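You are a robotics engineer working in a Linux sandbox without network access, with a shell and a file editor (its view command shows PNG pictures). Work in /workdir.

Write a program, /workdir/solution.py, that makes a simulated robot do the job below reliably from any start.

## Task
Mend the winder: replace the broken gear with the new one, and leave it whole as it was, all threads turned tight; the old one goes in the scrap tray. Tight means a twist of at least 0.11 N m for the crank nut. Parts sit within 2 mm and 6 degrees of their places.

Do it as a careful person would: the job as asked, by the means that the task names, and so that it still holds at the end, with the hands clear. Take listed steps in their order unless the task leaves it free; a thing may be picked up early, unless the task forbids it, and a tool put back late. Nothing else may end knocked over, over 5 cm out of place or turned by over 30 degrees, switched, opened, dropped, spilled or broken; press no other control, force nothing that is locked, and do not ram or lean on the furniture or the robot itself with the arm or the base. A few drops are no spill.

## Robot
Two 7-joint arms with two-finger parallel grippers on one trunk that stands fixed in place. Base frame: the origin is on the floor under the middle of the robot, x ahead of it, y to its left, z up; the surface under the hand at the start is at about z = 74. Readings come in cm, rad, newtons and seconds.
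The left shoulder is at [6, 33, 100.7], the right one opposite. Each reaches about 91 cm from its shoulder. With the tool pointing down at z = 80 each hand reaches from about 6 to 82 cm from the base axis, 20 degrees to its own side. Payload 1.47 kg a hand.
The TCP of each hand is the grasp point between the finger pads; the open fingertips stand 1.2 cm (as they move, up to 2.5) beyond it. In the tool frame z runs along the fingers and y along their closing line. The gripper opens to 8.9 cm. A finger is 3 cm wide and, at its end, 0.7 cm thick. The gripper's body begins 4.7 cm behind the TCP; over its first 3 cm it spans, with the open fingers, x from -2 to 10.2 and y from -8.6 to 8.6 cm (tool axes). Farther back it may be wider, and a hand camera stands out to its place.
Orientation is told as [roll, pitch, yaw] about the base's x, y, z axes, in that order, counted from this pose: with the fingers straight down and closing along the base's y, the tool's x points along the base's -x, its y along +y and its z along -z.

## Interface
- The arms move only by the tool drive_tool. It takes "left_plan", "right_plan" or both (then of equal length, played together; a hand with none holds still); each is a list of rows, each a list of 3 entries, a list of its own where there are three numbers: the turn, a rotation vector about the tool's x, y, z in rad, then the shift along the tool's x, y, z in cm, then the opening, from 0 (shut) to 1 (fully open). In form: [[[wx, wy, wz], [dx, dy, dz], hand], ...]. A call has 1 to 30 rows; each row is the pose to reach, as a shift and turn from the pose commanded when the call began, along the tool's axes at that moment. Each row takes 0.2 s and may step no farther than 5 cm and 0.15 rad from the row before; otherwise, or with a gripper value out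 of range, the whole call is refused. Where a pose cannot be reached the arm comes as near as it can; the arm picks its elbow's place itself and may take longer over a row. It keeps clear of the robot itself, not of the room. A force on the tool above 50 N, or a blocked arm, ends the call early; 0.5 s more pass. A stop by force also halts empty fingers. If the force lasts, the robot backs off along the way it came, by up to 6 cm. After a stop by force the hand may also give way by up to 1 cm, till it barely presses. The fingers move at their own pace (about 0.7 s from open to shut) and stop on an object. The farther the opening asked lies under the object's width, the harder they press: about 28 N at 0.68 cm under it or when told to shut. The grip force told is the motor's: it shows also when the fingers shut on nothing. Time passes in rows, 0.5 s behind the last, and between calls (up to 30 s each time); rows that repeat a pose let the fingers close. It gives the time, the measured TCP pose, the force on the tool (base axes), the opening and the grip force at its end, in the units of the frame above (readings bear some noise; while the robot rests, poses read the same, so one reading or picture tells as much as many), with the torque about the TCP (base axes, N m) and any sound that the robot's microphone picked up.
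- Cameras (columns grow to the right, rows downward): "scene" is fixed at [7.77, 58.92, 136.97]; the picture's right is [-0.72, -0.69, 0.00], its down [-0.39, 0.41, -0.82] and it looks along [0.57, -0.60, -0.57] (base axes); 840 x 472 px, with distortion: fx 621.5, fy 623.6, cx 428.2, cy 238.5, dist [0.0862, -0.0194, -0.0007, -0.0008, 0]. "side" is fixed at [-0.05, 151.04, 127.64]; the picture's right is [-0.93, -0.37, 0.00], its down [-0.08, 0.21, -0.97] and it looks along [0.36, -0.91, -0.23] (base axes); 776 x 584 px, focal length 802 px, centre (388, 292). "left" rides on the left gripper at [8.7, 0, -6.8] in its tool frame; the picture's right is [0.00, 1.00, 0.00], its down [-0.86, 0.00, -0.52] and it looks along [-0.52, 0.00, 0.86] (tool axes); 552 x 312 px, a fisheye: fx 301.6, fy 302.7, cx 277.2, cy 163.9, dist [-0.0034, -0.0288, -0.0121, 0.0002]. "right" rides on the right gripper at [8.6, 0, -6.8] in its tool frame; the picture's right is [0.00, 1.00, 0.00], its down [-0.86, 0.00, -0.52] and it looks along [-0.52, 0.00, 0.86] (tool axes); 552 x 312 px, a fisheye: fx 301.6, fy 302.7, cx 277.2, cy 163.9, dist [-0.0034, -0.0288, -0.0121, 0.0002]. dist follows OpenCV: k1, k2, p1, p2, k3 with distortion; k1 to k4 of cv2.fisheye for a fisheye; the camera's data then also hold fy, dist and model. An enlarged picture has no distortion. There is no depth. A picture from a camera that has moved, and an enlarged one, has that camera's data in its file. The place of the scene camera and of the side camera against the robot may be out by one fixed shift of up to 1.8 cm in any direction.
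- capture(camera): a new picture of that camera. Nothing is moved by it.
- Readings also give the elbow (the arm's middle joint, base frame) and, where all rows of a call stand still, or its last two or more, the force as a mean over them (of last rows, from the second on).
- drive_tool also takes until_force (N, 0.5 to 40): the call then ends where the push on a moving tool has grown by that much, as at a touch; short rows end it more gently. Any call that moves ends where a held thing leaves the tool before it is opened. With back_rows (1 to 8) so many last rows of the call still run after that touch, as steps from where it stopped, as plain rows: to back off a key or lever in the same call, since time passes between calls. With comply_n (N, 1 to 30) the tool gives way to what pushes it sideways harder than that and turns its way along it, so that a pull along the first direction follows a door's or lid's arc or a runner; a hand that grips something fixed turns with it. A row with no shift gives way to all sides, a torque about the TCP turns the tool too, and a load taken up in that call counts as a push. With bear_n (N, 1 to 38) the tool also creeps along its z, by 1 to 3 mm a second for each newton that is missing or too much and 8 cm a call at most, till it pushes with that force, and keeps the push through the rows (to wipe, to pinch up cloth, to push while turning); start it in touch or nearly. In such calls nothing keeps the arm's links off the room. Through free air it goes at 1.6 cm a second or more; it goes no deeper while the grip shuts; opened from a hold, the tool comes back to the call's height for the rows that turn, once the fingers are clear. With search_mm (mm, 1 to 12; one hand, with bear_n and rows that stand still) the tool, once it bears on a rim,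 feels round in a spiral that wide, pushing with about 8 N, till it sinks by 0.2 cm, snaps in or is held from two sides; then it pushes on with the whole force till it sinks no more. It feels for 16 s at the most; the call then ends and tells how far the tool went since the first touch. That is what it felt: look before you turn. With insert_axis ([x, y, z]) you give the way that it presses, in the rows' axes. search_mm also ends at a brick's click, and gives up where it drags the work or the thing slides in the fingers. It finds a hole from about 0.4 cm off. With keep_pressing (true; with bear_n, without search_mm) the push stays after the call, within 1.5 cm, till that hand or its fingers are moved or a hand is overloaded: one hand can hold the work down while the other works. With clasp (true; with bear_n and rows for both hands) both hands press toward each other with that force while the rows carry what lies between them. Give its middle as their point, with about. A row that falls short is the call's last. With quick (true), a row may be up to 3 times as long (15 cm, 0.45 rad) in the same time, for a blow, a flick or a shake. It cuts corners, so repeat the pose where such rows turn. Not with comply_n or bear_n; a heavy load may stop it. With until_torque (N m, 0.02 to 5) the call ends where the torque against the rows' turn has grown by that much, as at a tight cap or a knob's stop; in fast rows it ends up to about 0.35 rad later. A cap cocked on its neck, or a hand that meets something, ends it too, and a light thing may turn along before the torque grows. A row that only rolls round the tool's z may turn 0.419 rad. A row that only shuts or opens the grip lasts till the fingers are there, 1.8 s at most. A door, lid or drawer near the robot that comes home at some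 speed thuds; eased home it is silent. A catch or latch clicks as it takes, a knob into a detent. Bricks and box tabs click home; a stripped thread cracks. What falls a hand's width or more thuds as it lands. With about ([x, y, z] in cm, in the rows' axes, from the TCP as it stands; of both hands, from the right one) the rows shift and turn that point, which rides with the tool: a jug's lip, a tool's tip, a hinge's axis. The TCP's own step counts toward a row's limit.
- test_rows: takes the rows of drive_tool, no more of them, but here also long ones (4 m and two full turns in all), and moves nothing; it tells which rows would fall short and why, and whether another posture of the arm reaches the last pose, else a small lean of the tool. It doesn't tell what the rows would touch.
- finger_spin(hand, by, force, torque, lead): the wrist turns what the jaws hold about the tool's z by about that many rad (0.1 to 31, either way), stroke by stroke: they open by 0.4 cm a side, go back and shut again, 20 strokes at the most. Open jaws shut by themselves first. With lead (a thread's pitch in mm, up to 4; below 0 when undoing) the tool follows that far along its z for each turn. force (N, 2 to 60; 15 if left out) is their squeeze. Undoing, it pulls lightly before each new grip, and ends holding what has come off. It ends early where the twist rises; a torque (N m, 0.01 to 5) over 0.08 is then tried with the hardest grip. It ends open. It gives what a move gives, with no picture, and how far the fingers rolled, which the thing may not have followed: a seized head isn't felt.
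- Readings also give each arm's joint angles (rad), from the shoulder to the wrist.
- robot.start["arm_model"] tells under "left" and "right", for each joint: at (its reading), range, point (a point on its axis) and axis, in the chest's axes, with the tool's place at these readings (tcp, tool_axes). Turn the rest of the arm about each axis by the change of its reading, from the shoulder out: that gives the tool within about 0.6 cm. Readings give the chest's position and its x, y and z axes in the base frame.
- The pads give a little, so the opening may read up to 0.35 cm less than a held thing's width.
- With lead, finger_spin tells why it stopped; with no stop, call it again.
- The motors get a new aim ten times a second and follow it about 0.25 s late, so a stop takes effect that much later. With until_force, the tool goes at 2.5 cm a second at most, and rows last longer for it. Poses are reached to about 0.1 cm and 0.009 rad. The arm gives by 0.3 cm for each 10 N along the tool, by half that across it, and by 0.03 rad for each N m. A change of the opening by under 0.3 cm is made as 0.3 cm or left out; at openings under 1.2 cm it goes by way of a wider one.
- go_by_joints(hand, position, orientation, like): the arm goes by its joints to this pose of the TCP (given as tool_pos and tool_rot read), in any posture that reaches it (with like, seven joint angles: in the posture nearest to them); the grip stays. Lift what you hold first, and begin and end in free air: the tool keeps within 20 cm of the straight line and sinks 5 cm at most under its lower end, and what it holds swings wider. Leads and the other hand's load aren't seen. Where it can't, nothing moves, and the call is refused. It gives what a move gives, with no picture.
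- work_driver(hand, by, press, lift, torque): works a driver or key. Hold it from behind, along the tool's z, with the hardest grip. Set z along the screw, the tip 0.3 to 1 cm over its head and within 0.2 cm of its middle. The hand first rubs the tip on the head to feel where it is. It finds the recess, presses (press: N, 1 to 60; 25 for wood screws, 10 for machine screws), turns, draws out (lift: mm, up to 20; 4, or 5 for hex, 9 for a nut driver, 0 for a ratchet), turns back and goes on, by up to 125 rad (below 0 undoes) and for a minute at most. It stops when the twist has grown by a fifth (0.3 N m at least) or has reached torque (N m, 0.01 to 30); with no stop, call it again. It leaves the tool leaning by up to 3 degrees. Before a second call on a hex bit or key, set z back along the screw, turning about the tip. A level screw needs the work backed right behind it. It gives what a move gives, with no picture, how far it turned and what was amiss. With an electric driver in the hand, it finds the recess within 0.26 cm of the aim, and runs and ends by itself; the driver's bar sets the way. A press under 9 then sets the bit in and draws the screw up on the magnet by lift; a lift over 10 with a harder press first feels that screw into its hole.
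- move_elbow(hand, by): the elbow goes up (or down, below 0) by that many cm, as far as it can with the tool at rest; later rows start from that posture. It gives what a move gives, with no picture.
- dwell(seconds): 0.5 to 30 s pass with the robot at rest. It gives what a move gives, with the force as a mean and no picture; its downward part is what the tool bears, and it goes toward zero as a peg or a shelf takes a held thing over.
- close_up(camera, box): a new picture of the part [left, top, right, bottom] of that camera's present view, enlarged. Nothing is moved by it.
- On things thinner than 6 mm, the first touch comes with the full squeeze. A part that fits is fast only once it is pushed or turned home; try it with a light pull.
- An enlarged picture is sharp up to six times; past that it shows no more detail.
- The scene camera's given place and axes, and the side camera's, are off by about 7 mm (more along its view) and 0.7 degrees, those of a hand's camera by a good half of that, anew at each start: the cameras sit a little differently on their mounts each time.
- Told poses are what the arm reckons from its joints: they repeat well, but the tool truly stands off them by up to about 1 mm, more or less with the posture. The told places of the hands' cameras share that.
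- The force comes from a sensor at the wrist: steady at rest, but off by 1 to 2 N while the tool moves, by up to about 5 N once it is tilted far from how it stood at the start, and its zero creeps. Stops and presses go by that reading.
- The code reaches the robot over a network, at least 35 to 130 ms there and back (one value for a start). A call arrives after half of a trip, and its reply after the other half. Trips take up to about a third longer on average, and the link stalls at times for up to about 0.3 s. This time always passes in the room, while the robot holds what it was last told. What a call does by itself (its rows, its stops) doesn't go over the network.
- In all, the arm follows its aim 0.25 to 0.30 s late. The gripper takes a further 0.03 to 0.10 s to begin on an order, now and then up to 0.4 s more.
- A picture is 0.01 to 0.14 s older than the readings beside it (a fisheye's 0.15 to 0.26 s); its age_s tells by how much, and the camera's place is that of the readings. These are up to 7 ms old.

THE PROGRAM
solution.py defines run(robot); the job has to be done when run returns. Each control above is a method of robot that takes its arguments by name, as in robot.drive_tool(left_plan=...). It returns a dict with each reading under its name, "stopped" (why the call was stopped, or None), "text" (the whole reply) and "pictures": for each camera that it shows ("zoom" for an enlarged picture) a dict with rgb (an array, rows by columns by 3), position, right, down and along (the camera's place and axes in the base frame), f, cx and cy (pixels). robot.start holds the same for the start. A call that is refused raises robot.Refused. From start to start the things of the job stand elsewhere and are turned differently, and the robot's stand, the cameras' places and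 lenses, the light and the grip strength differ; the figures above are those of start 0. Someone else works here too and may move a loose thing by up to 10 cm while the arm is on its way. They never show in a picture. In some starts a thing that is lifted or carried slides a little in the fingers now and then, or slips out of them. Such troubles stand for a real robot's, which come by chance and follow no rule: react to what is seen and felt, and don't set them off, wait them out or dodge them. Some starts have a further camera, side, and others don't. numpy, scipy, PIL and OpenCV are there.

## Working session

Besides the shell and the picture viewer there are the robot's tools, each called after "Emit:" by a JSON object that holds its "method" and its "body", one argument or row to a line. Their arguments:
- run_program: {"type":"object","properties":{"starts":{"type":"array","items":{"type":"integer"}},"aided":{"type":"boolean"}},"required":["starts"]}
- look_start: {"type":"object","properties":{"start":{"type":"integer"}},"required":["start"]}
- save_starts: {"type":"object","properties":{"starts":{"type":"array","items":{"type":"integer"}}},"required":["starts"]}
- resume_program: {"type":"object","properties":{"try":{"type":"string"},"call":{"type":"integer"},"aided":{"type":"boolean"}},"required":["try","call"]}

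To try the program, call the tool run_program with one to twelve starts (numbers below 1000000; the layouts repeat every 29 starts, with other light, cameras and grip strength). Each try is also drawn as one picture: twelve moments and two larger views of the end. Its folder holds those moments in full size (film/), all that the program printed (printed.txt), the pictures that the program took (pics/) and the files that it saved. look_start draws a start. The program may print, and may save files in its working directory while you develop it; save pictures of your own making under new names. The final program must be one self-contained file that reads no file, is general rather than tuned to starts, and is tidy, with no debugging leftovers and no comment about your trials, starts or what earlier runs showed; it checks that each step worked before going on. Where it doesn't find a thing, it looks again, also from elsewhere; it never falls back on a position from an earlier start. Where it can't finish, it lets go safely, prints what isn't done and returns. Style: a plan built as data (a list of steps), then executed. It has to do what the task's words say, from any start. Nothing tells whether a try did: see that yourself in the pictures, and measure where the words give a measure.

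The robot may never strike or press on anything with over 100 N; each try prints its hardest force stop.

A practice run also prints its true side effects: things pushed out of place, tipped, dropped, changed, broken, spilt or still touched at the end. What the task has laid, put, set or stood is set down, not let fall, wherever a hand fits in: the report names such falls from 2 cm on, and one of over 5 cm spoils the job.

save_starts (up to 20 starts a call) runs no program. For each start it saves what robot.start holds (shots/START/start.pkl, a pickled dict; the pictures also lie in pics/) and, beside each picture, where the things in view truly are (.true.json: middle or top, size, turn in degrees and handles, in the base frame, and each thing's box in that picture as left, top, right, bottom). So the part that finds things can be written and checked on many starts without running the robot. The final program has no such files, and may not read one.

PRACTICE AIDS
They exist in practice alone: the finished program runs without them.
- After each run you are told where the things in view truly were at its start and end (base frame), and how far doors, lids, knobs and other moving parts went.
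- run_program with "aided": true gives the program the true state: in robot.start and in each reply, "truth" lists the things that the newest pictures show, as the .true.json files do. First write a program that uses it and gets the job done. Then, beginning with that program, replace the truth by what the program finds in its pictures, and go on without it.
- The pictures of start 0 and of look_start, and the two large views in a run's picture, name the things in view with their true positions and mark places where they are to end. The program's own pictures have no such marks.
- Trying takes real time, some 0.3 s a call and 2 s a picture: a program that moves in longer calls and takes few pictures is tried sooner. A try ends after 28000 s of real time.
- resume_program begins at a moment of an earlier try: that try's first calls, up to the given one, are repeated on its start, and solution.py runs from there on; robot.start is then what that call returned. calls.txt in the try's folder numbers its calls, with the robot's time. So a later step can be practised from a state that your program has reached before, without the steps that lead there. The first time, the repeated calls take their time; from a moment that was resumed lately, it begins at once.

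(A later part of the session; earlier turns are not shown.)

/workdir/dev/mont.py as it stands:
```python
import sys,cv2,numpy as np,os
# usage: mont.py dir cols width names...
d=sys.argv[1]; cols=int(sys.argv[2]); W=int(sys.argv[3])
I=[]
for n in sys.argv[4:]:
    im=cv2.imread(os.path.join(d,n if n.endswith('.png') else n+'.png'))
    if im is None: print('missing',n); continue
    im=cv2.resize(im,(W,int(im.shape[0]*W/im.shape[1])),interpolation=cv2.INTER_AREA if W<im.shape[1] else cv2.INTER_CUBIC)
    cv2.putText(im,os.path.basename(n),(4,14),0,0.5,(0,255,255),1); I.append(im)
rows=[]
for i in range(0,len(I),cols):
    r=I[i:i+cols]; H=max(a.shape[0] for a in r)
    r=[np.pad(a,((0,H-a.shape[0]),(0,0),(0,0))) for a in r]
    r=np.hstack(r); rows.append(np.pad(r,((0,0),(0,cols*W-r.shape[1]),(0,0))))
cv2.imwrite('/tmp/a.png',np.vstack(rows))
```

View /tmp/a.png

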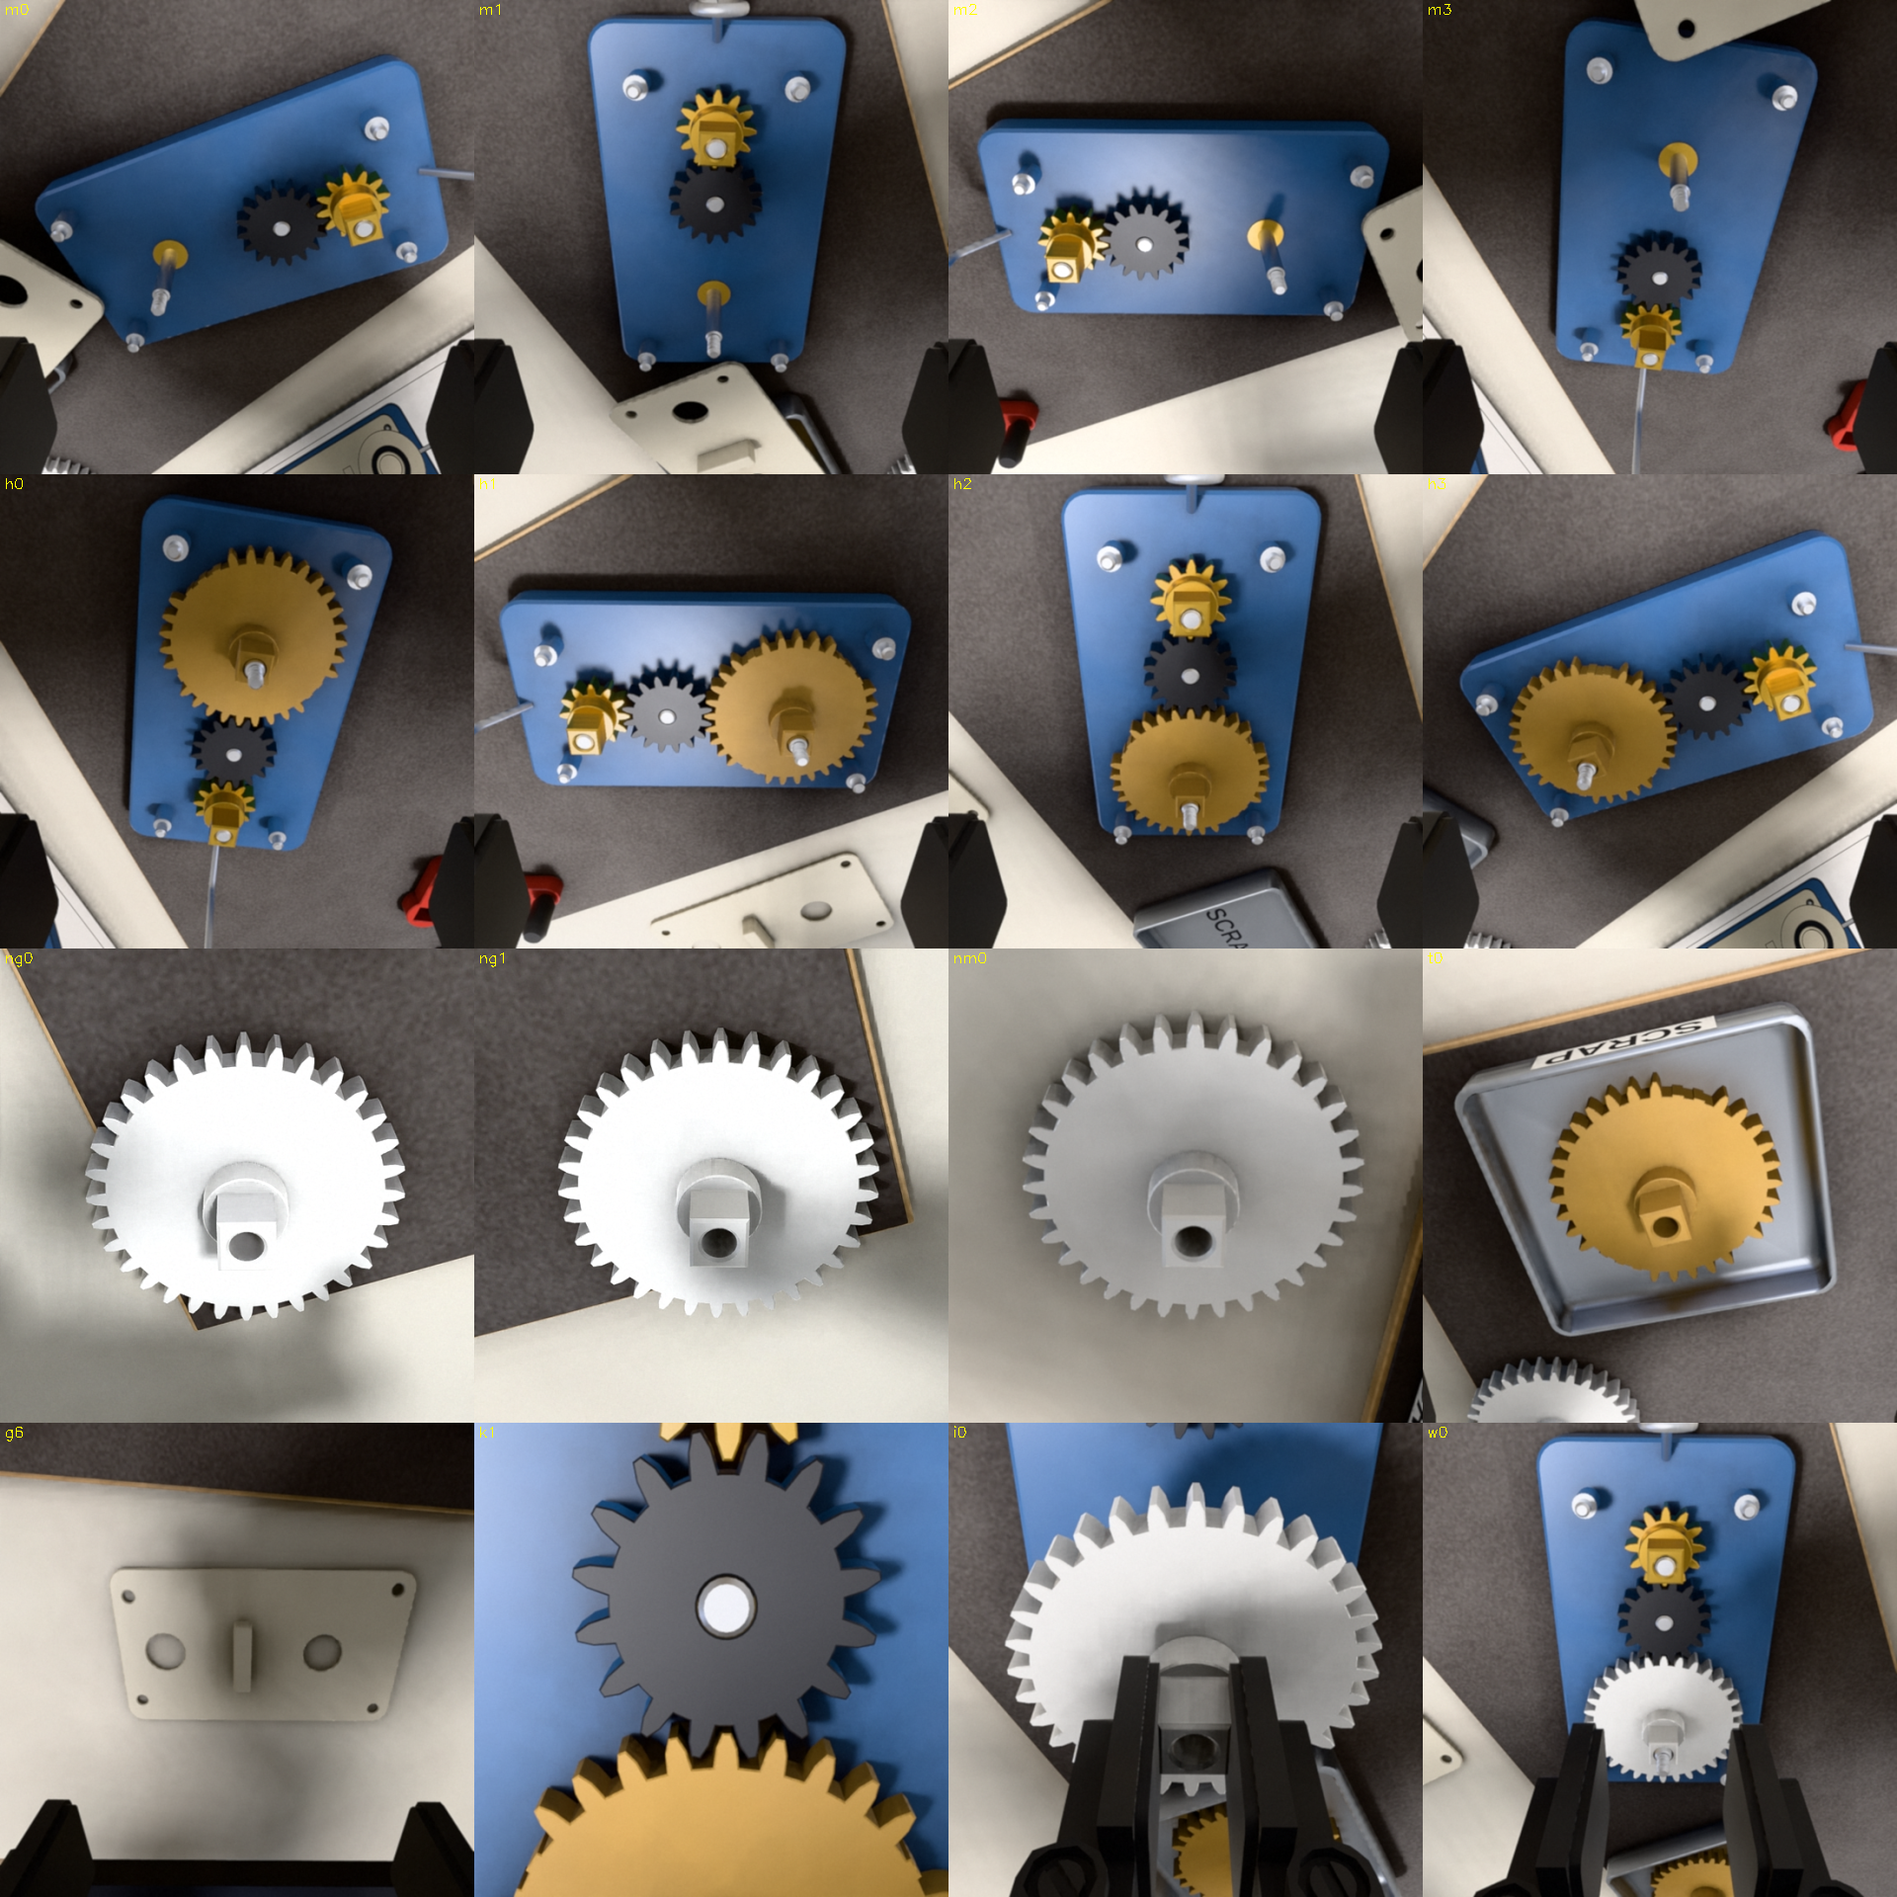

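```bash
cd /workdir && python dev/mont.py runs 4 480 007_start0/n3z 007_start0/n4z 012_start0/nut0 012_start0/nut1 008_start0/c2z 008_start0/c4z 005_start0/cone1 005_start0/cone2 005_start0/cone4 005_start0/cone5 009_start0/g1 009_start0/g3 005_start0/fing8.88 005_start0/fing4 005_start0/fing1.2 012_start0/o1
python - <<'E'
import pickle,numpy as np
s=pickle.load(open('/workdir/shots/0/start.pkl','rb'))
for h in ('left','right'):
    m=s['arm_model'][h]; print(h,{k:v for k,v in m.items() if k!='joints'})
    for j in m.get('joints',[]): print('  ',j)
p=s['pictures']['left']; print({k:v for k,v in p.items() if k!='rgb'})
for i in range(0,29,3):
    s=pickle.load(open(f'/workdir/shots/{i}/start.pkl','rb')); print(i,s['left_tool_pos'],s['left_joint angles'],s['right_tool_pos'],s['right_joint angles'],s['chest position'])
d=pickle.load(open('/workdir/runs/008_start0/a0.pkl','rb')); print({k:v for k,v in d['pic'].items() if k!='rgb'}); print(d['last'].keys())
E
```

```text
left {'at': [-1.10776, -0.43127, 0.80774, 2.02685, 0.31154, 1.42855, 2.74872], 'range': [[-3.05433, 3.05433], [-2.02458, 2.05949], [-3.05433, 3.05433], [-0.05236, 3.15905], [-3.05433, 3.05433], [-1.65806, 3.10669], [-3.05433, 3.05433]], 'point': [[6.0, 33.0, 0.0], [6.0, 33.0, 0.0], [0.53, 22.04, 26.62], [5.4, 23.3, 28.13], [38.58, 34.5, 30.62], [38.58, 34.5, 30.62], [45.62, 37.4, 20.93]], 'axis': [[0.0, 0.0, -1.0], [-0.8947, 0.4467, 0.0], [0.1867, 0.374, -0.9085], [-0.3252, 0.8961, 0.3021], [-0.9145, -0.3793, 0.1407], [-0.3833, 0.9236, -0.0015], [-0.0016, 0.001, 1.0]], 'slides': [False, False, False, False, False, False, False], 'tcp': [45.64, 37.39, 5.95], 'tool_axes': [[-1.0, -0.0005, -0.0016], [-0.0005, 1.0, -0.001], [0.0016, -0.001, -1.0]]}
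right {'at': [0.503, 0.00401, 0.0857, 1.89578, -0.00105, 1.24075, -2.55411], 'range': [[-3.05433, 3.05433], [-2.02458, 2.05949], [-3.05433, 3.05433], [-0.05236, 3.15905], [-3.05433, 3.05433], [-1.65806, 3.10669], [-3.05433, 3.05433]], 'point': [[6.0, -33.0, 0.0], [6.0, -33.0, 0.0], [6.1, -32.94, 29.3], [10.47, -30.03, 29.28], [39.51, -10.64, 25.55], [39.51, -10.64, 25.55], [45.84, -6.42, 15.85]], 'axis': [[0.0, 0.0, 1.0], [-0.4821, 0.8761, 0.0], [0.0035, 0.0019, 1.0], [-0.5552, 0.8317, 0.0003], [0.787, 0.5255, -0.3231], [-0.5555, 0.8315, -0.0007], [0.0013, 0.0, -1.0]], 'slides': [False, False, False, False, False, False, False], 'tcp': [45.86, -6.42, 0.87], 'tool_axes': [[-1.0, -0.0015, -0.0013], [-0.0015, 1.0, 0.0], [0.0013, 0.0, -1.0]]}
{'position': array([ 37.03,  37.38, 113.4 ]), 'right': array([-0.0013,  1.    , -0.0013]), 'down': array([0.855 , 0.0018, 0.5186]), 'along': array([ 5.186e-01, -3.000e-04, -8.550e-01]), 'f': 301.6, 'cx': 277.2, 'cy': 163.9, 'fy': 302.7, 'dist': array([-0.0034, -0.0288, -0.0121,  0.0002]), 'model': 'fisheye', 'age_s': 0.196}
0 [45.63, 37.4, 106.65] [-1.108, -0.431, 0.808, 2.026, 0.312, 1.428, 2.749] [45.85, -6.4, 101.56] [0.503, 0.003, 0.086, 1.895, -0.002, 1.241, -2.553] [0.01, -0.01, 100.67]
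3 [41.77, 19.86, 104.77] [1.363, -0.525, -0.801, 2.129, -0.372, 1.407, -2.443] [37.43, -11.6, 108.77] [1.079, -0.365, -0.391, 2.028, -0.138, 1.452, -2.414] [0.01, -0.0, 100.7]
6 [47.25, 24.92, 101.34] [1.733, -0.789, -1.157, 2.059, -0.71, 1.492, -2.353] [37.43, -11.41, 107.04] [1.082, -0.365, -0.396, 2.077, -0.14, 1.403, -2.409] [-0.01, 0.02, 100.7]
9 [40.63, 22.2, 103.03] [1.295, -0.602, -0.778, 2.225, -0.414, 1.388, -2.449] [43.94, -14.47, 104.1] [1.435, -0.312, -0.857, 2.026, -0.241, 1.33, -2.48] [-0.0, -0.01, 100.7]
12 [35.97, 15.38, 108.57] [0.843, -0.457, -0.239, 2.126, -0.105, 1.463, -2.505] [37.51, -11.23, 109.41] [0.866, -0.328, -0.213, 1.998, -0.068, 1.463, -2.471] [0.01, 0.02, 100.68]
15 [40.43, 22.63, 108.11] [0.634, -0.421, -0.269, 2.107, -0.11, 1.443, -2.738] [44.44, -12.96, 105.6] [0.976, -0.176, -0.452, 1.955, -0.079, 1.346, -2.594] [0.01, -0.01, 100.7]
18 [39.56, 24.02, 104.01] [1.114, -0.6, -0.654, 2.246, -0.358, 1.401, -2.532] [44.55, -12.55, 102.44] [0.761, -0.147, -0.257, 2.03, -0.038, 1.253, -2.621] [0.0, -0.01, 100.71]
21 [35.04, 30.31, 109.93] [1.234, -0.909, -0.646, 2.171, -0.503, 1.751, -2.435] [38.9, -4.41, 107.72] [0.66, -0.147, 0.051, 1.885, 0.007, 1.403, -2.433] [-0.01, 0.01, 100.7]
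24 [45.03, 28.84, 100.45] [1.475, -0.747, -1.058, 2.178, -0.642, 1.426, -2.475] [37.67, -10.71, 108.1] [1.073, -0.337, -0.38, 2.026, -0.124, 1.429, -2.41] [0.02, -0.01, 100.71]
27 [39.07, 24.82, 108.85] [1.292, -0.691, -0.712, 2.108, -0.433, 1.592, -2.445] [38.7, -5.98, 109.63] [0.628, -0.182, 0.056, 1.864, 0.01, 1.457, -2.461] [0.02, -0.01, 100.7]
{'position': array([51.98, 27.16, 98.71]), 'right': array([ 0.7765,  0.6301, -0.0031]), 'down': array([ 0.5399, -0.6627,  0.5191]), 'along': array([ 0.325 , -0.4048, -0.8547]), 'f': 555.0, 'cx': 276.3, 'cy': 275.6, 'age_s': 0.209}
dict_keys(['stopped', 'text', 't', 'left_tool_pos', 'left_tool_rot', 'left_ft_force', 'left_mean force', 'left_torque', 'left_opening', 'left_grasp_force', 'left_joint angles', 'left_elbow', 'right_tool_pos', 'right_tool_rot', 'right_ft_force', 'right_mean force', 'right_torque', 'right_opening', 'right_grasp_force', 'right_joint angles', 'right_elbow', "left joints allow a turn about the tool's z of", 'chest position', 'chest axes', 'truth'])
```

View /tmp/a.png

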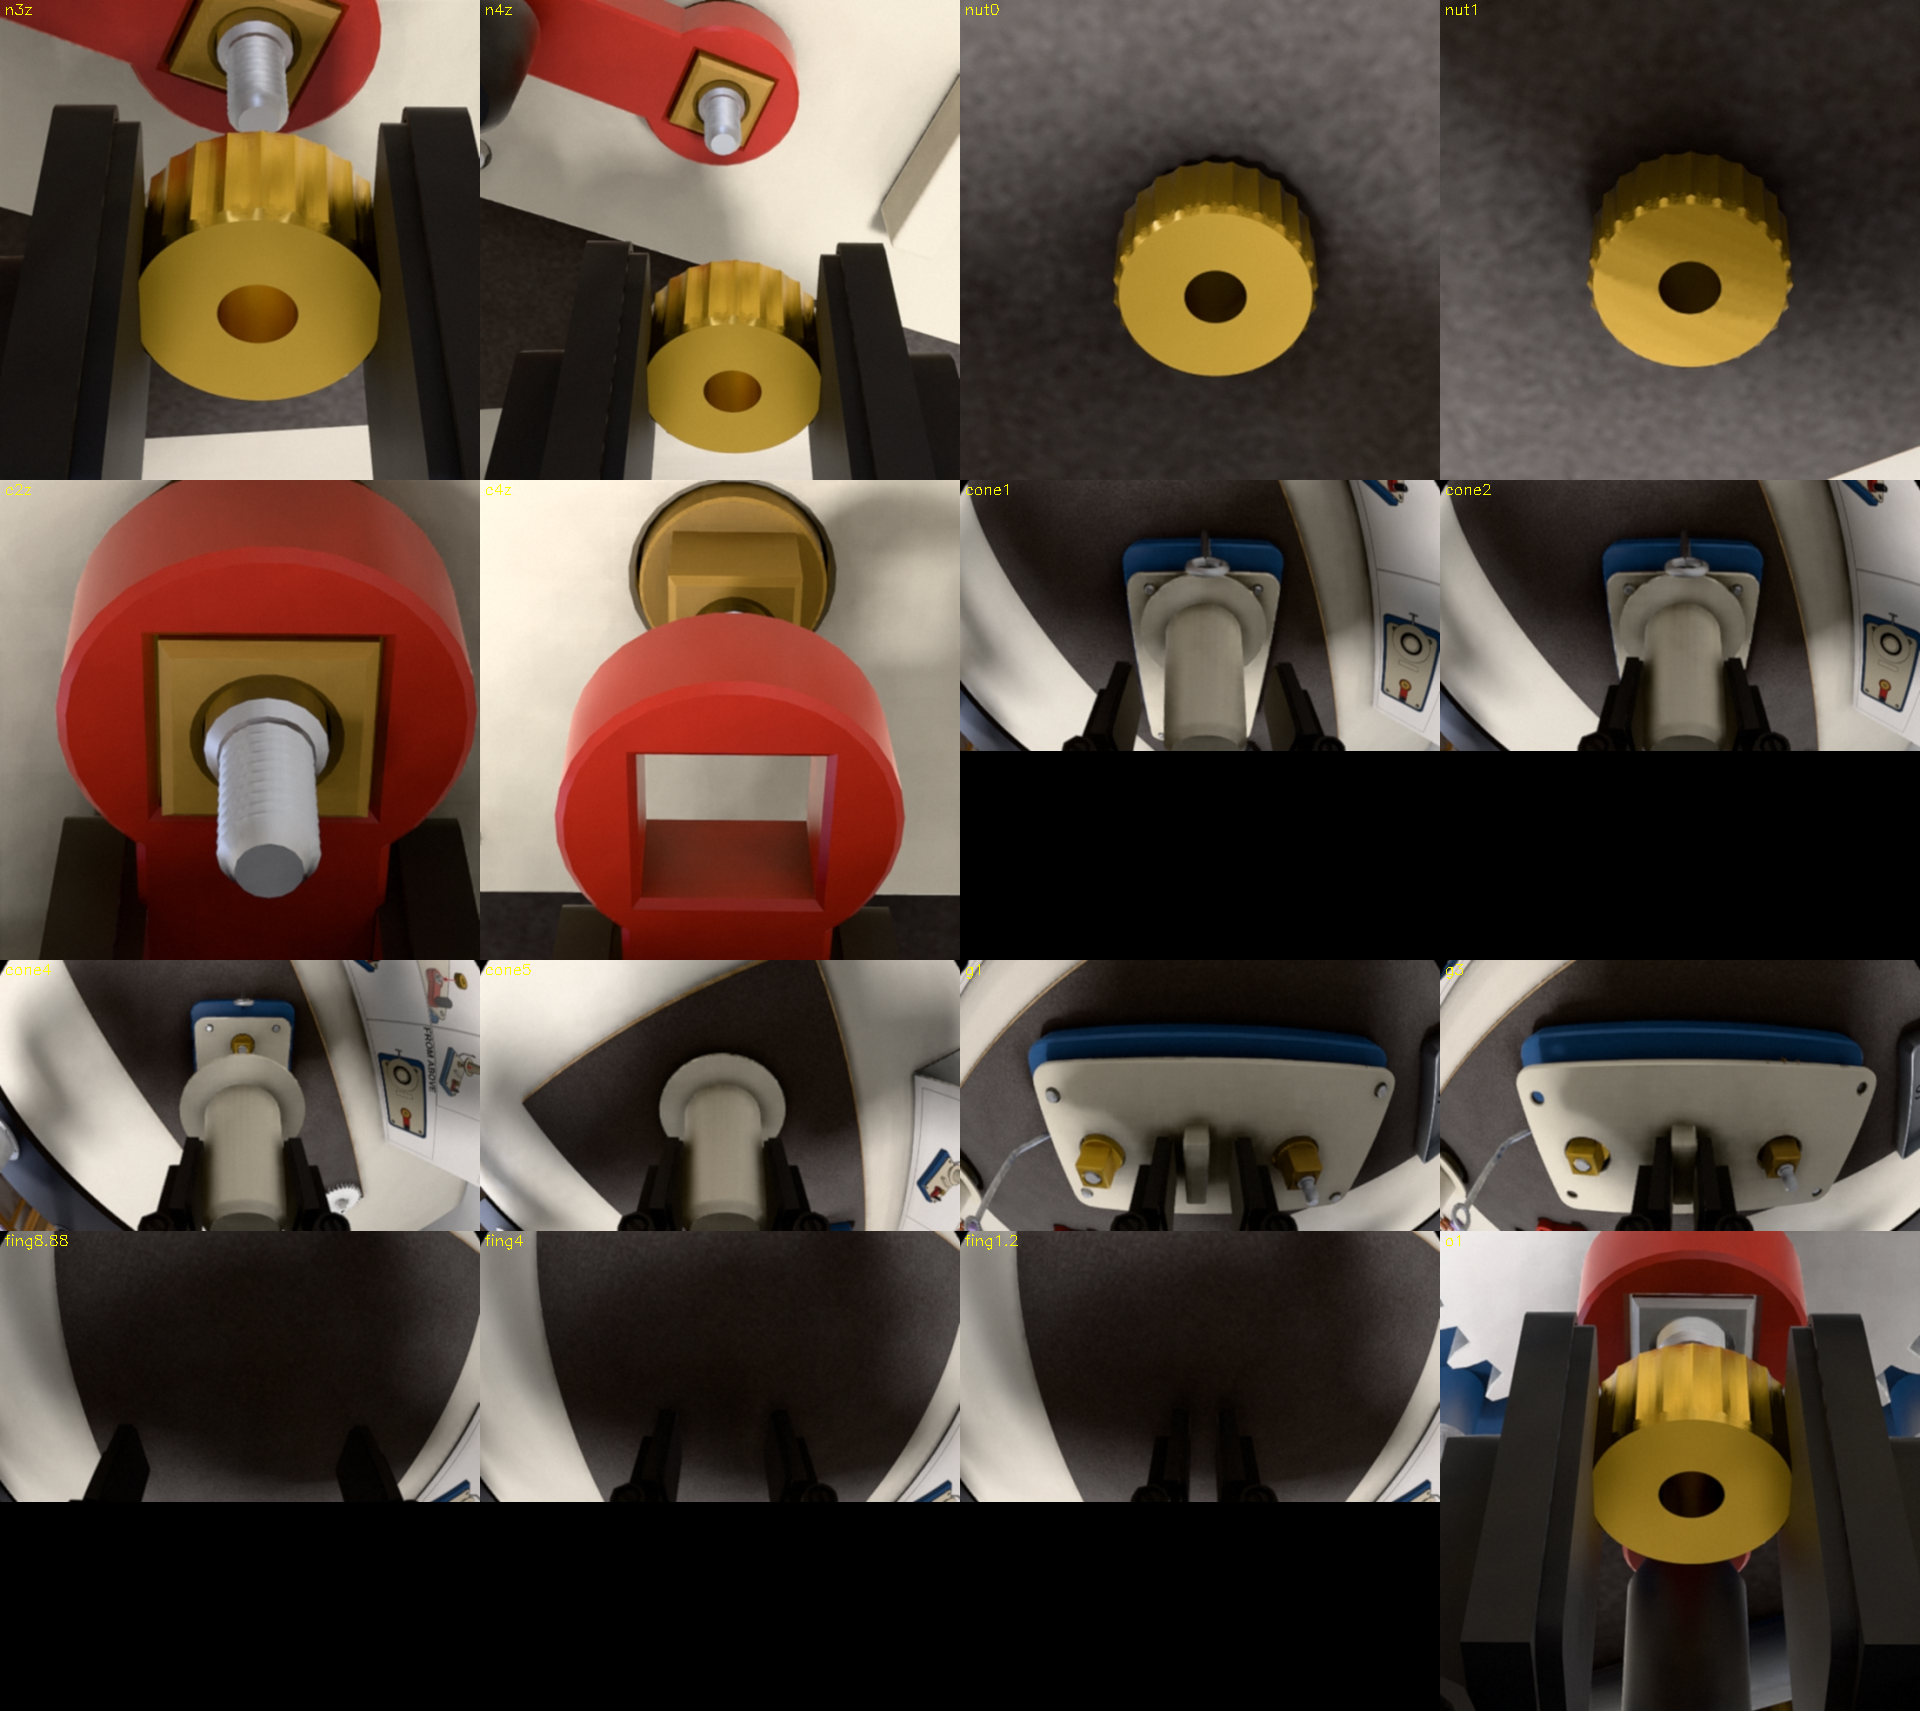

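```bash
mkdir -p /workdir/src && cd /workdir/src && cat > a_geometry.py <<'E'
import math

import cv2
import numpy as np
from scipy import fft
from scipy.spatial import ConvexHull
from scipy.spatial.transform import Rotation

TURN = 2 * math.pi
UP = np.array([0.0, 0.0, 1.0])


# ------------------------------------------------------------------ poses (4 x 4, cm)

def pose_of(axes=np.eye(3), position=(0, 0, 0)):
    pose = np.eye(4)
    pose[:3, :3], pose[:3, 3] = axes, position
    return pose


def rotation(vector):
    return Rotation.from_rotvec(np.array(vector, float)).as_matrix()


def rotation_vector(axes):
    return Rotation.from_matrix(axes).as_rotvec()


def placed(x=0.0, y=0.0, z=0.0, yaw=0.0):
    return pose_of(rotation(UP * yaw), (x, y, z))


def raised(pose, height):
    return placed(z=height) @ pose


def apply(pose, points):
    return np.asarray(points) @ pose[:3, :3].T + pose[:3, 3]


def inverse(pose):
    return pose_of(pose[:3, :3].T, -pose[:3, :3].T @ pose[:3, 3])


def wrapped(angle, period=TURN):
    return (angle + period / 2) % period - period / 2


def yaw_of(pose):
    return math.atan2(pose[1, 0] - pose[0, 1], pose[0, 0] + pose[1, 1])


def tilt_of(pose):
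    return math.acos(np.clip(pose[2, 2], -1, 1))


def levelled(pose):
    return placed(*pose[:3, 3], yaw_of(pose))


def distance(a, b):
    return float(np.linalg.norm(a[:3, 3] - b[:3, 3]))


def unit(vectors):
    return vectors / (np.linalg.norm(vectors, axis=-1, keepdims=True) + 1e-12)


# ------------------------------------------------------------------ shapes

def circle(radius, x=0.0, y=0.0, start=0.0, end=TURN, corners=32):
    angles = np.linspace(start, end, corners, endpoint=end - start < TURN)
    return np.column_stack([x + radius * np.cos(angles), y + radius * np.sin(angles)])


def rectangle(x0, x1, half_width, radius=0.0):
    x0, x1, y = x0 + radius, x1 - radius, half_width - radius
    centres = [(x1, y), (x0, y), (x0, -y), (x1, -y)]
    if not radius:
        return np.array(centres)
    return np.vstack([circle(radius, *centre, i * TURN / 4, (i + 1) * TURN / 4, 6)
                      for i, centre in enumerate(centres)])


def square(side):
    return rectangle(-side / 2, side / 2, side / 2)


def toothed(count, flank, phase=0.0):
    """The outline of a wheel; flank lists (radius, half thickness) from a tooth's root to its tip."""
    tooth = np.array([(r, -w) for r, w in flank] + list(flank[::-1]))
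    return np.vstack([tooth @ rotation(UP * (phase + i * TURN / count))[:2, :2].T
                      for i in range(count)])


def at_height(outline, z):
    return np.column_stack([outline, np.full(len(outline), z)])


class Shape:
    """A thing's edges, which pictures show, and its convex solids, which hide and obstruct."""

    def __init__(self, spacing):
        self.spacing = spacing
        self.lines = []
        self.rounds = []
        self.solids = []

    def line(self, corners):
        legs = np.diff(corners, axis=0)
        marks = np.concatenate([[0], np.cumsum(np.linalg.norm(legs, axis=1))])
        count = max(3, round(marks[-1] / self.spacing))
        along = (np.arange(count) + 0.5) * marks[-1] / count
        leg = np.searchsorted(marks, along) - 1
        tangents = unit(legs[leg])
        return corners[leg] + tangents * (along - marks[leg])[:, None], tangents

    def rim(self, outline, *heights):
        for z in heights:
            self.lines.append(self.line(at_height(np.vstack([outline, outline[:1]]), z)))

    def solid(self, outline, low, high, top=None):
        corners = np.vstack([at_height(outline, low), at_height(outline if top is None else top, high)])
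        self.solids.append((corners, np.unique(ConvexHull(corners).equations.round(5), axis=0)))

    def block(self, outline, low, high):
        self.solid(outline, low, high)
        self.rim(outline, low, high)
        if len(outline) == 4:
            self.lines += [self.line(np.array([[*xy, low], [*xy, high]])) for xy in outline]

    def round(self, radius, low, high, x=0.0, y=0.0, top=None):
        top = top or radius
        self.solid(circle(radius, x, y, corners=16), low, high, circle(top, x, y, corners=16))
        self.rounds.append((x, y, radius, low, top, high))

    def edges(self, eye):
        """Points on the edges and on the round parts' outlines as seen from eye, with their tangents."""
        lines = list(self.lines)
        for x, y, radius, low, top, high in self.rounds:
            towards = math.atan2(eye[1] - y, eye[0] - x)
            ratio = (radius + (top - radius) * (eye[2] - low) / (high - low)) / math.hypot(eye[0] - x, eye[1] - y, 1e-6)
            if abs(ratio) < 0.9:
                for angle in (towards - math.acos(ratio), towards + math.acos(ratio)):
                    c, s = math.cos(angle), math.sin(angle)
                    lines.append(self.line(np.array([[x + radius * c, y + radius * s, low],
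                                                     [x + top * c, y + top * s, high]])))
        return np.vstack([p for p, _ in lines]), np.vstack([t for _, t in lines])

    def hides(self, points, eye, margin):
        """Which points lie behind or inside a solid grown by margin (all in the shape's own frame)."""
        hidden = np.zeros(len(points), bool)
        for _, planes in self.solids:
            start = points @ planes[:, :3].T + planes[:, 3] - margin
            slope = (eye - points) @ planes[:, :3].T
            crossing = -start / np.where(np.abs(slope) < 1e-9, 1e-9, slope)
            enter = np.where(slope < 0, crossing, 0).max(axis=1)
            leave = np.where(slope < 0, 1, crossing).min(axis=1)
            hidden |= np.maximum(enter, 0) < np.minimum(leave, 1)
        return hidden

    def corners(self):
        return np.vstack([corners for corners, _ in self.solids])
E
cat > c_vision.py <<'E'


# ------------------------------------------------------------------ pictures and fitting

class Body:
    """A shape at a pose; sigma tells how far a fit may move it (x, y, z, then turns about them)."""

    def __init__(self, shape, pose, sigma=None, axes=np.eye(3)):
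        self.shape, self.pose = shape, pose.copy()
        self.sigma, self.axes = sigma, axes
        self.score = self.seen = 0.0


class View:
    """One picture of a hand's camera. The mount is the camera's true place within its told one."""

    def __init__(self, picture, mount, fingers):
        self.rgb = np.asarray(picture["rgb"])
        self.tones = cv2.GaussianBlur(np.sqrt(self.rgb.astype(np.float32) / 255 + 0.02), (0, 0), 0.8)
        slopes = np.linalg.norm(np.diff(self.tones, axis=1), axis=2)
        self.grain = max(float(np.median(slopes)), 0.0012)
        axes = np.column_stack([picture["right"], picture["down"], picture["along"]])
        self.told = pose_of(Rotation.from_matrix(axes).as_matrix(), picture["position"])
        self.focal = np.array([picture["f"], picture.get("fy", picture["f"])])
        self.centre = np.array([picture["cx"], picture["cy"]])
        self.fisheye = picture["dist"] if picture.get("model") == "fisheye" else None
        self.mount, self.fingers = mount, fingers

    @property
    def pose(self):
        return self.told @ self.mount

    def project(self, points):
        local = apply(inverse(self.pose), points)
        if self.fisheye is None:
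            plane = local[..., :2] / np.maximum(local[..., 2:], 1e-3)
        else:
            radius = np.linalg.norm(local[..., :2], axis=-1, keepdims=True) + 1e-9
            angle = np.minimum(np.arctan2(radius, local[..., 2:]), 1.3)
            bend = 1 + sum(k * angle ** (2 * i + 2) for i, k in enumerate(self.fisheye))
            plane = local[..., :2] / radius * angle * bend
        return plane * self.focal + self.centre - 0.5

    def shows(self, points, bodies=(), border=4):
        pixels = self.project(points)
        height, width = self.rgb.shape[:2]
        shown = np.all((pixels > border) & (pixels < (width - 1 - border, height - 1 - border)), axis=-1)
        for body, margin in [(self.fingers, 0.06)] + [(body, -0.02) for body in bodies]:
            into = inverse(body.pose)
            shown[shown] = ~body.shape.hides(apply(into, points[shown]), apply(into, self.pose[:3, 3]), margin)
        return shown

    def sample(self, pixels, image=None):
        image = self.tones if image is None else image
        return cv2.remap(image, pixels.astype(np.float32), None, cv2.INTER_LINEAR,
                         borderMode=cv2.BORDER_REPLICATE)

    def visible_edges(self, body, bodies):
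        points, tangents = body.shape.edges(apply(inverse(body.pose), self.pose[:3, 3]))
        shown = self.shows(apply(body.pose, points), bodies)
        return points[shown], tangents[shown]

    def match(self, points, tangents, reach):
        """For each edge point: the offset (cm) of the picture's best edge within reach across it,
        how that offset changes as the point moves, and how clear that edge is."""
        pixels = self.project(points)
        jacobian = np.stack([self.project(points + 0.01 * axis) - pixels for axis in np.eye(3)], axis=2) / 0.01
        along = unit(np.einsum("nij,nj->ni", jacobian, tangents))
        across = along[:, ::-1] * (1, -1)
        gradient = np.einsum("ni,nij->nj", across, jacobian)
        scale = np.linalg.norm(gradient, axis=1)
        span = int(min(reach * np.median(scale), 30)) + 4
        steps = np.arange(-span, span + 1)
        line = pixels[:, None] + steps[None, :, None] * across[:, None]
        side = along[:, None] * np.clip(scale * 0.04, 1, 2.5)[:, None, None]
        before, middle, after = (self.sample(line + k * side) for k in (-1, 0, 1))
        profile = (before + middle + after) / 3
        strength = np.linalg.norm(profile[:, 2:] - profile[:, :-2], axis=2) / 2
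        skew = np.linalg.norm(after - before, axis=2)[:, 2:-2] / (2 * np.linalg.norm(side, axis=2))
        low, peak, high = strength[:, :-2], strength[:, 1:-1], strength[:, 2:]
        offsets = steps[2:-2] + np.clip((high - low) / (2 * np.maximum(2 * peak - low - high, 1e-9)), -0.5, 0.5)
        clear = peak ** 2 / (peak ** 2 + (2.5 * self.grain) ** 2 + 4 * skew ** 2) * (peak >= low) * (peak > high)
        width = np.maximum(reach * scale, 1.5)[:, None]
        merit = clear * (peak / (peak.max(axis=1, keepdims=True) + 1e-9)) ** 0.3 * np.exp(-2 * (offsets / width) ** 2)
        best = (np.arange(len(points)), merit.argmax(axis=1))
        return offsets[best] / scale, gradient / scale[:, None], clear[best], scale


def fit(bodies, views, others=(), reaches=(0.4, 0.25, 0.15, 0.08, 0.05), mount=None):
    """Moves the bodies (and a camera's mount, if given) till their edges lie on those in the pictures."""
    priors = [body.pose.copy() for body in bodies]
    size = 6 * len(bodies) + 6
    for reach in reaches:
        edges = [(view, i, *view.visible_edges(body, [*bodies, *others]))
                 for view in views for i, body in enumerate(bodies)]
        for _ in range(3):
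            normal, pull = np.zeros((size, size)), np.zeros(size)
            tally = np.zeros((len(bodies), 2))
            for view, i, points, tangents in edges:
                if len(points) < 3:
                    continue
                pose, camera = bodies[i].pose, view.pose
                points = apply(pose, points)
                offset, gradient, clear, scale = view.match(points, tangents @ pose[:3, :3].T, reach)
                width = np.maximum(reach, 1.5 / scale)
                weight = clear * np.maximum(1 - (offset / width) ** 2, 0) ** 2 / width ** 2
                rows = np.zeros((len(points), size))
                rows[:, 6 * i:6 * i + 6] = np.hstack([gradient, np.cross(points - pose[:3, 3], gradient)])
                if view.mount is mount:
                    rows[:, -6:] = -np.hstack([gradient @ camera[:3, :3],
                                               np.cross(points - camera[:3, 3], gradient) @ camera[:3, :3]])
                normal += rows.T @ (rows * weight[:, None])
                pull += rows.T @ (offset * weight)
                tally[i] += (clear * (np.abs(offset) < np.maximum(0.04, 1.2 / scale))).sum(), len(points)
            for i, (body, prior) in enumerate(zip(bodies, priors)):
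                axes = np.kron(np.eye(2), body.axes)
                stiffness = axes @ np.diag(np.array(body.sigma, float) ** -2) @ axes.T
                gone = np.concatenate([body.pose[:3, 3] - prior[:3, 3],
                                       rotation_vector(body.pose[:3, :3] @ prior[:3, :3].T)])
                normal[6 * i:6 * i + 6, 6 * i:6 * i + 6] += stiffness
                pull[6 * i:6 * i + 6] -= stiffness @ gone
            stiffness = np.array([0.2] * 3 + [0.006] * 3) ** -2
            normal[-6:, -6:] += np.diag(stiffness)
            if mount is not None:
                pull[-6:] -= stiffness * np.concatenate([mount[:3, 3], rotation_vector(mount[:3, :3])])
            step = np.linalg.solve(normal, pull).reshape(-1, 6)
            for body, change, (hits, count) in zip(bodies, step, tally):
                body.pose = pose_of(rotation(change[3:]) @ body.pose[:3, :3], body.pose[:3, 3] + change[:3])
                body.score, body.seen = hits / max(count, 1), count / len(views)
            if mount is not None:
                mount[:] = mount @ pose_of(rotation(step[-1, 3:]), step[-1, :3])
    return bodies[0]
E
cat > b_parts.py <<'E'


# ------------------------------------------------------------------ the parts, each with its foot at z = 0

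PINS = [(3.85, 3.85), (3.85, -3.85), (-11.2, 3.4), (-11.2, -3.4)]
IDLER_X, PINION_X = -6.0, -9.6


def base_shape():
    shape = Shape(0.25)
    shape.block(rectangle(-15.3, 5.3, 5.4, 1.4), 0, 1.6)
    for x, y in PINS:
        shape.round(0.5, 1.6, 3.1, x, y)
        shape.round(0.28, 3.1, 3.8, x, y)
        shape.rim(circle(0.5, x, y), 3.1)
        shape.rim(circle(0.2, x, y), 3.8)
    shape.rim(circle(0.9), 1.9)
    shape.round(0.39, 1.9, 5.3)
    shape.round(0.3, 5.3, 6.4)
    shape.rim(circle(0.2), 6.4)
    shape.rim(circle(0.35, IDLER_X), 2.9)
    shape.rim(circle(0.35, PINION_X), 5.2)
    shape.solid(rectangle(-15.3, -14.2, 0.8), 1.6, 10.6)
    return shape


def gear_shape():
    shape = Shape(0.13)
    shape.rim(toothed(32, [(3.68, 0.21), (4.0, 0.15), (4.24, 0.06)]), 1.0)
    shape.solid(circle(3.7), 0, 1.0)
    shape.round(1.1, 1.0, 1.9)
    shape.rim(circle(1.1), 1.9)
    shape.block(square(1.4), 1.9, 3.3)
    shape.rim(circle(0.45), 3.3)
    return shape


def idler_shape():
    shape = Shape(0.13)
    shape.rim(toothed(16, [(1.68, 0.21), (2.0, 0.15), (2.24, 0.06)], TURN / 32), 1.0)
    shape.solid(circle(1.7), 0, 1.0)
    return shape


def pinion_shape():
    shape = Shape(0.1)
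    shape.rim(toothed(12, [(1.18, 0.21), (1.5, 0.15), (1.74, 0.06)]), 1.0)
    shape.solid(circle(1.2), 0, 1.0)
    shape.round(1.1, 1.0, 1.9)
    shape.rim(circle(1.1), 1.9)
    shape.block(square(1.4), 1.9, 3.3)
    shape.rim(circle(0.45), 3.3)
    return shape


def guard_shape():
    shape = Shape(0.22)
    shape.block(rectangle(-12.4, 4.8, 4.8, 1.0), 0, 0.4)
    shape.block(rectangle(-5.5, -4.5, 2.0), 0.4, 1.8)
    for x, y in PINS:
        shape.rim(circle(0.42, x, y), 0.4)
    for x in (0, PINION_X):
        shape.rim(circle(1.2, x), 0.4)
    return shape


def crank_shape():
    shape = Shape(0.1)
    neck = math.asin(0.9 / 1.4)
    outline = np.vstack([circle(1.4, 0, 0, neck, TURN - neck), circle(0.9, 3.8, 0, -TURN / 4, TURN / 4, 12)])
    shape.rim(outline, 0, 1.3)
    shape.rim(square(1.5), 1.3)
    shape.round(1.4, 0, 1.3)
    shape.solid(np.vstack([[(0, -0.9), (0, 0.9)], circle(0.9, 3.8, 0, -TURN / 4, TURN / 4, 7)]), 0, 1.3)
    shape.round(0.7, 1.3, 4.0, 3.8)
    return shape


def nut_shape():
    shape = Shape(0.06)
    shape.round(1.08, 0.3, 1.35)
    shape.solid(circle(0.7), 0, 0.3)
    shape.rim(circle(1.08), 0.3)
    shape.rim(circle(1.0), 1.4)
    shape.rim(circle(0.32), 1.4)
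    return shape


def cone_shape():
    shape = Shape(0.2)
    shape.block(circle(3.6, corners=48), 0, 0.4)
    shape.round(2.2, 0.4, 9.2, top=1.7)
    shape.rim(circle(1.4), 9.5)
    shape.rim(circle(1.7), 9.2)
    shape.rim(circle(2.2), 0.4)
    return shape


def tray_shape():
    shape = Shape(0.3)
    shape.rim(rectangle(-5.8, 5.8, 5.6, 1.0), 2.0)
    shape.solid(rectangle(-5.8, 5.8, 5.6), 0, 0.4)
    return shape


def tip_length(opening):
    """How far the fingertips stand beyond the TCP."""
    return float(np.interp(opening, [0, 1.2, 2.2, 4, 6, 7.5, 8.9], [2.41, 2.5, 2.52, 2.41, 2.13, 1.75, 1.24]))


def finger_shape(opening):
    shape, tip = Shape(1.0), tip_length(opening)
    for side in (-1, 1):
        for half_width, inner, outer, back, front in [(1.5, 0, 0.8, -5.0, 0), (1.5, 0.6, 1.4, -6.0, -2.0),
                                                      (1.5, 0.6, 3.0, -8.0, -4.6)]:
            middle = side * (opening / 2 + (inner + outer) / 2)
            shape.solid(rectangle(-half_width, half_width, (outer - inner) / 2) + (0, middle), tip + back, tip + front)
    return shape
E
cd /workdir && cat > dev/vis.py <<'E'
import pickle,os,sys,glob,json
for _f in ('a_geometry','b_parts','c_vision'):
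    exec(compile(open(f'/workdir/src/{_f}.py').read(),_f,'exec'))
np.set_printoptions(precision=3,suppress=True,linewidth=180)
R0=np.diag([-1.,1,-1])
def tool_of(last,h): return pose_of(Rotation.from_euler('xyz',last[h+'_tool_rot']).as_matrix()@R0,last[h+'_tool_pos'])
MOUNT={'left':np.eye(4),'right':np.eye(4)}
if os.path.exists('/workdir/dev/mount0.pkl'): MOUNT=pickle.load(open('/workdir/dev/mount0.pkl','rb'))
def load(name):
    r,n=name.split('/'); d=pickle.load(open(f'/workdir/runs/{r}_start0/{n}.pkl','rb')); h=d['cam']
    v=View(d['pic'],MOUNT[h],Body(finger_shape(d['last'][h+'_opening']),tool_of(d['last'],h)))
    v.tool=tool_of(d['last'],h); v.name=name; v.truth={t['name']:t for t in d['truth'] or [] if 'centre' in t}; v.opening=d['last'][h+'_opening']
    return v
def overlay(v,bodies,others=(),k=2,reach=0.05,fingers=False):
    im=cv2.resize(v.rgb[...,::-1],None,fx=k,fy=k,interpolation=cv2.INTER_CUBIC)
    for b in bodies:
        p,t=v.visible_edges(b,[*bodies,*others])
        if len(p)<3: continue
        P=apply(b.pose,p); off,g,cl,sc=v.match(P,t@b.pose[:3,:3].T,reach)
        for q,o,c,s in zip((v.project(P)+.5)*k-.5,off,cl,sc):
            cv2.circle(im,(int(q[0]*8),int(q[1]*8)),9,(0,255,0) if c>.5 and abs(o)<max(.04,1.2/s) else (255,0,255),-1,cv2.LINE_AA,3)
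    if fingers:
        for c,_ in v.fingers.shape.solids:
            q=(v.project(apply(v.fingers.pose,c))+.5)*k
            cv2.polylines(im,[cv2.convexHull(q.astype(np.int32))],True,(0,255,255),1)
    cv2.putText(im,getattr(v,'name',''),(4,16),0,.6,(0,255,255),1)
    return im
def sheet(ims,cols,W,out='/tmp/a.png'):
    ims=[cv2.resize(i,(W,int(i.shape[0]*W/i.shape[1])),interpolation=cv2.INTER_AREA) for i in ims]; rows=[]
    for i in range(0,len(ims),cols):
        r=ims[i:i+cols]; H=max(a.shape[0] for a in r)
        r=np.hstack([np.pad(a,((0,H-a.shape[0]),(0,0),(0,0))) for a in r]); rows.append(np.pad(r,((0,0),(0,cols*W-r.shape[1]),(0,0))))
    cv2.imwrite(out,np.vstack(rows))
def desc(T): return f"[{T[0,3]:.3f} {T[1,3]:.3f} {T[2,3]:.3f}] yaw {math.degrees(yaw_of(T)):.2f} tilt {math.degrees(tilt_of(T)):.2f}"
FREE=[1,1,1,.1,.1,.2]; FLAT=[1,1,1,1e-4,1e-4,.2]
def ortho(v,T,z,x0,x1,y0,y1,k=60,grid=1.0):
    xs=np.arange(x0,x1,1/k); ys=np.arange(y1,y0,-1/k); X,Y=np.meshgrid(xs,ys)
    im=v.sample(v.project(apply(T,np.dstack([X,Y,np.full_like(X,z)]))),v.rgb)[...,::-1].copy()
    if grid:
        for x in np.arange(math.ceil(x0/grid)*grid,x1,grid):
            for y in np.arange(math.ceil(y0/grid)*grid,y1,grid):
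                cv2.drawMarker(im,(round((x-x0)*k),round((y1-y)*k)),(0,255,255) if abs(x)>1e-6 and abs(y)>1e-6 else (0,0,255),cv2.MARKER_CROSS,5,1)
    return im
def rings(bodies_views,others=(),reach=0.1,modes='rz'):
    """per-line corrections: outward offset and height (and xy) for shape of the given (body, views)"""
    shape=bodies_views[0][0].shape
    for li,(p,t) in enumerate(shape.lines):
        if abs(t[:,2]).max()>.5: continue
        A=[];B=[];W=[];N=0
        for b,views,oth in bodies_views:
            for v in views:
                sh=v.shows(apply(b.pose,p),[b,*oth])
                if sh.sum()<3: continue
                off,g,cl,sc=v.match(apply(b.pose,p[sh]),t[sh]@b.pose[:3,:3].T,reach)
                gl=g@b.pose[:3,:3]; n=np.cross(t[sh],UP)
                A.append(np.column_stack([(gl*n).sum(1),gl[:,2],gl[:,0],gl[:,1]]));B.append(off);W.append(cl); N+=sh.sum()
        if not A: continue
        A=np.vstack(A);B=np.concatenate(B);W=np.concatenate(W); x=np.zeros(4)
        lam=np.diag([.01,.01,.01 if 'x' in modes else 1e6,.01 if 'x' in modes else 1e6])
        for s in (reach,reach/2,reach/3,.02,.02):
            w=W/(1+((B-A@x)/s)**2)**2; x=np.linalg.solve(A.T@(A*w[:,None])+lam,A.T@(B*w))
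        good=(W*(abs(B-A@x)<.03)).sum()/N
        print(f'  line {li} mid {(p.min(0)+p.max(0))/2} size {np.ptp(p,axis=0)[:2]} n {N} good {good:.2f} dr {x[0]:.3f} dz {x[1]:.3f} dx {x[2]:.3f} dy {x[3]:.3f}')
E
cat > dev/m1.py <<'E'
exec(open('/workdir/dev/vis.py').read())
import time
MOUNT['left'][:]=np.eye(4)
V=[load('008/'+n) for n in ('a0','a1','a2','a3','d0')]
W=placed(57.88,14.18,74.8,math.radians(-119.4))
g=Body(guard_shape(),W@placed(z=3.1),FLAT); cr=Body(crank_shape(),W@placed(z=3.8))
t=time.time()
fit([g],V,[cr],reaches=(.8,.6,.4,.25,.15,.08,.05),mount=MOUNT['left']); print(time.time()-t)
print(desc(g.pose),g.score,MOUNT['left'][:3,3],rotation_vector(MOUNT['left'][:3,:3]))
sheet([overlay(v,[g],[cr],fingers=True) for v in V[:4]],2,900)
rings([(g,V,[cr])],reach=.2,modes='x')
E
python dev/m1.py
```

```text
0.18515658378601074
[57.965 14.188 78.347] yaw -120.04 tilt 0.00 0.6091030279047621 [ 0.009  0.072 -0.025] [-0.004 -0.005 -0.001]
  line 0 mid [-3.8  0.   0. ] size [17.2  9.6] n 322 good 0.98 dr 0.015 dz 0.060 dx -0.003 dy 0.001
  line 1 mid [-3.8  0.   0.4] size [17.2  9.6] n 940 good 0.60 dr 0.057 dz -0.117 dx 0.007 dy -0.003
  line 2 mid [-5.   0.   0.4] size [1. 4.] n 111 good 0.53 dr -0.056 dz -0.161 dx 0.088 dy -0.075
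  line 3 mid [-5.   0.   1.8] size [1. 4.] n 225 good 0.49 dr -0.007 dz -0.106 dx 0.077 dy -0.007
  line 8 mid [3.85 3.85 0.4 ] size [0.808 0.808] n 36 good 0.76 dr 0.001 dz -0.028 dx -0.044 dy -0.064
  line 9 mid [ 3.85 -3.85  0.4 ] size [0.808 0.808] n 54 good 0.70 dr 0.001 dz 0.032 dx -0.053 dy 0.047
  line 10 mid [-11.2   3.4   0.4] size [0.808 0.808] n 48 good 0.32 dr -0.043 dz 0.029 dx -0.170 dy -0.079
  line 11 mid [-11.2  -3.4   0.4] size [0.808 0.808] n 60 good 0.29 dr -0.073 dz 0.043 dx -0.150 dy 0.082
  line 13 mid [-9.6  0.   0.4] size [2.378 2.4  ] n 170 good 0.65 dr 0.034 dz 0.030 dx -0.002 dy 0.002
```

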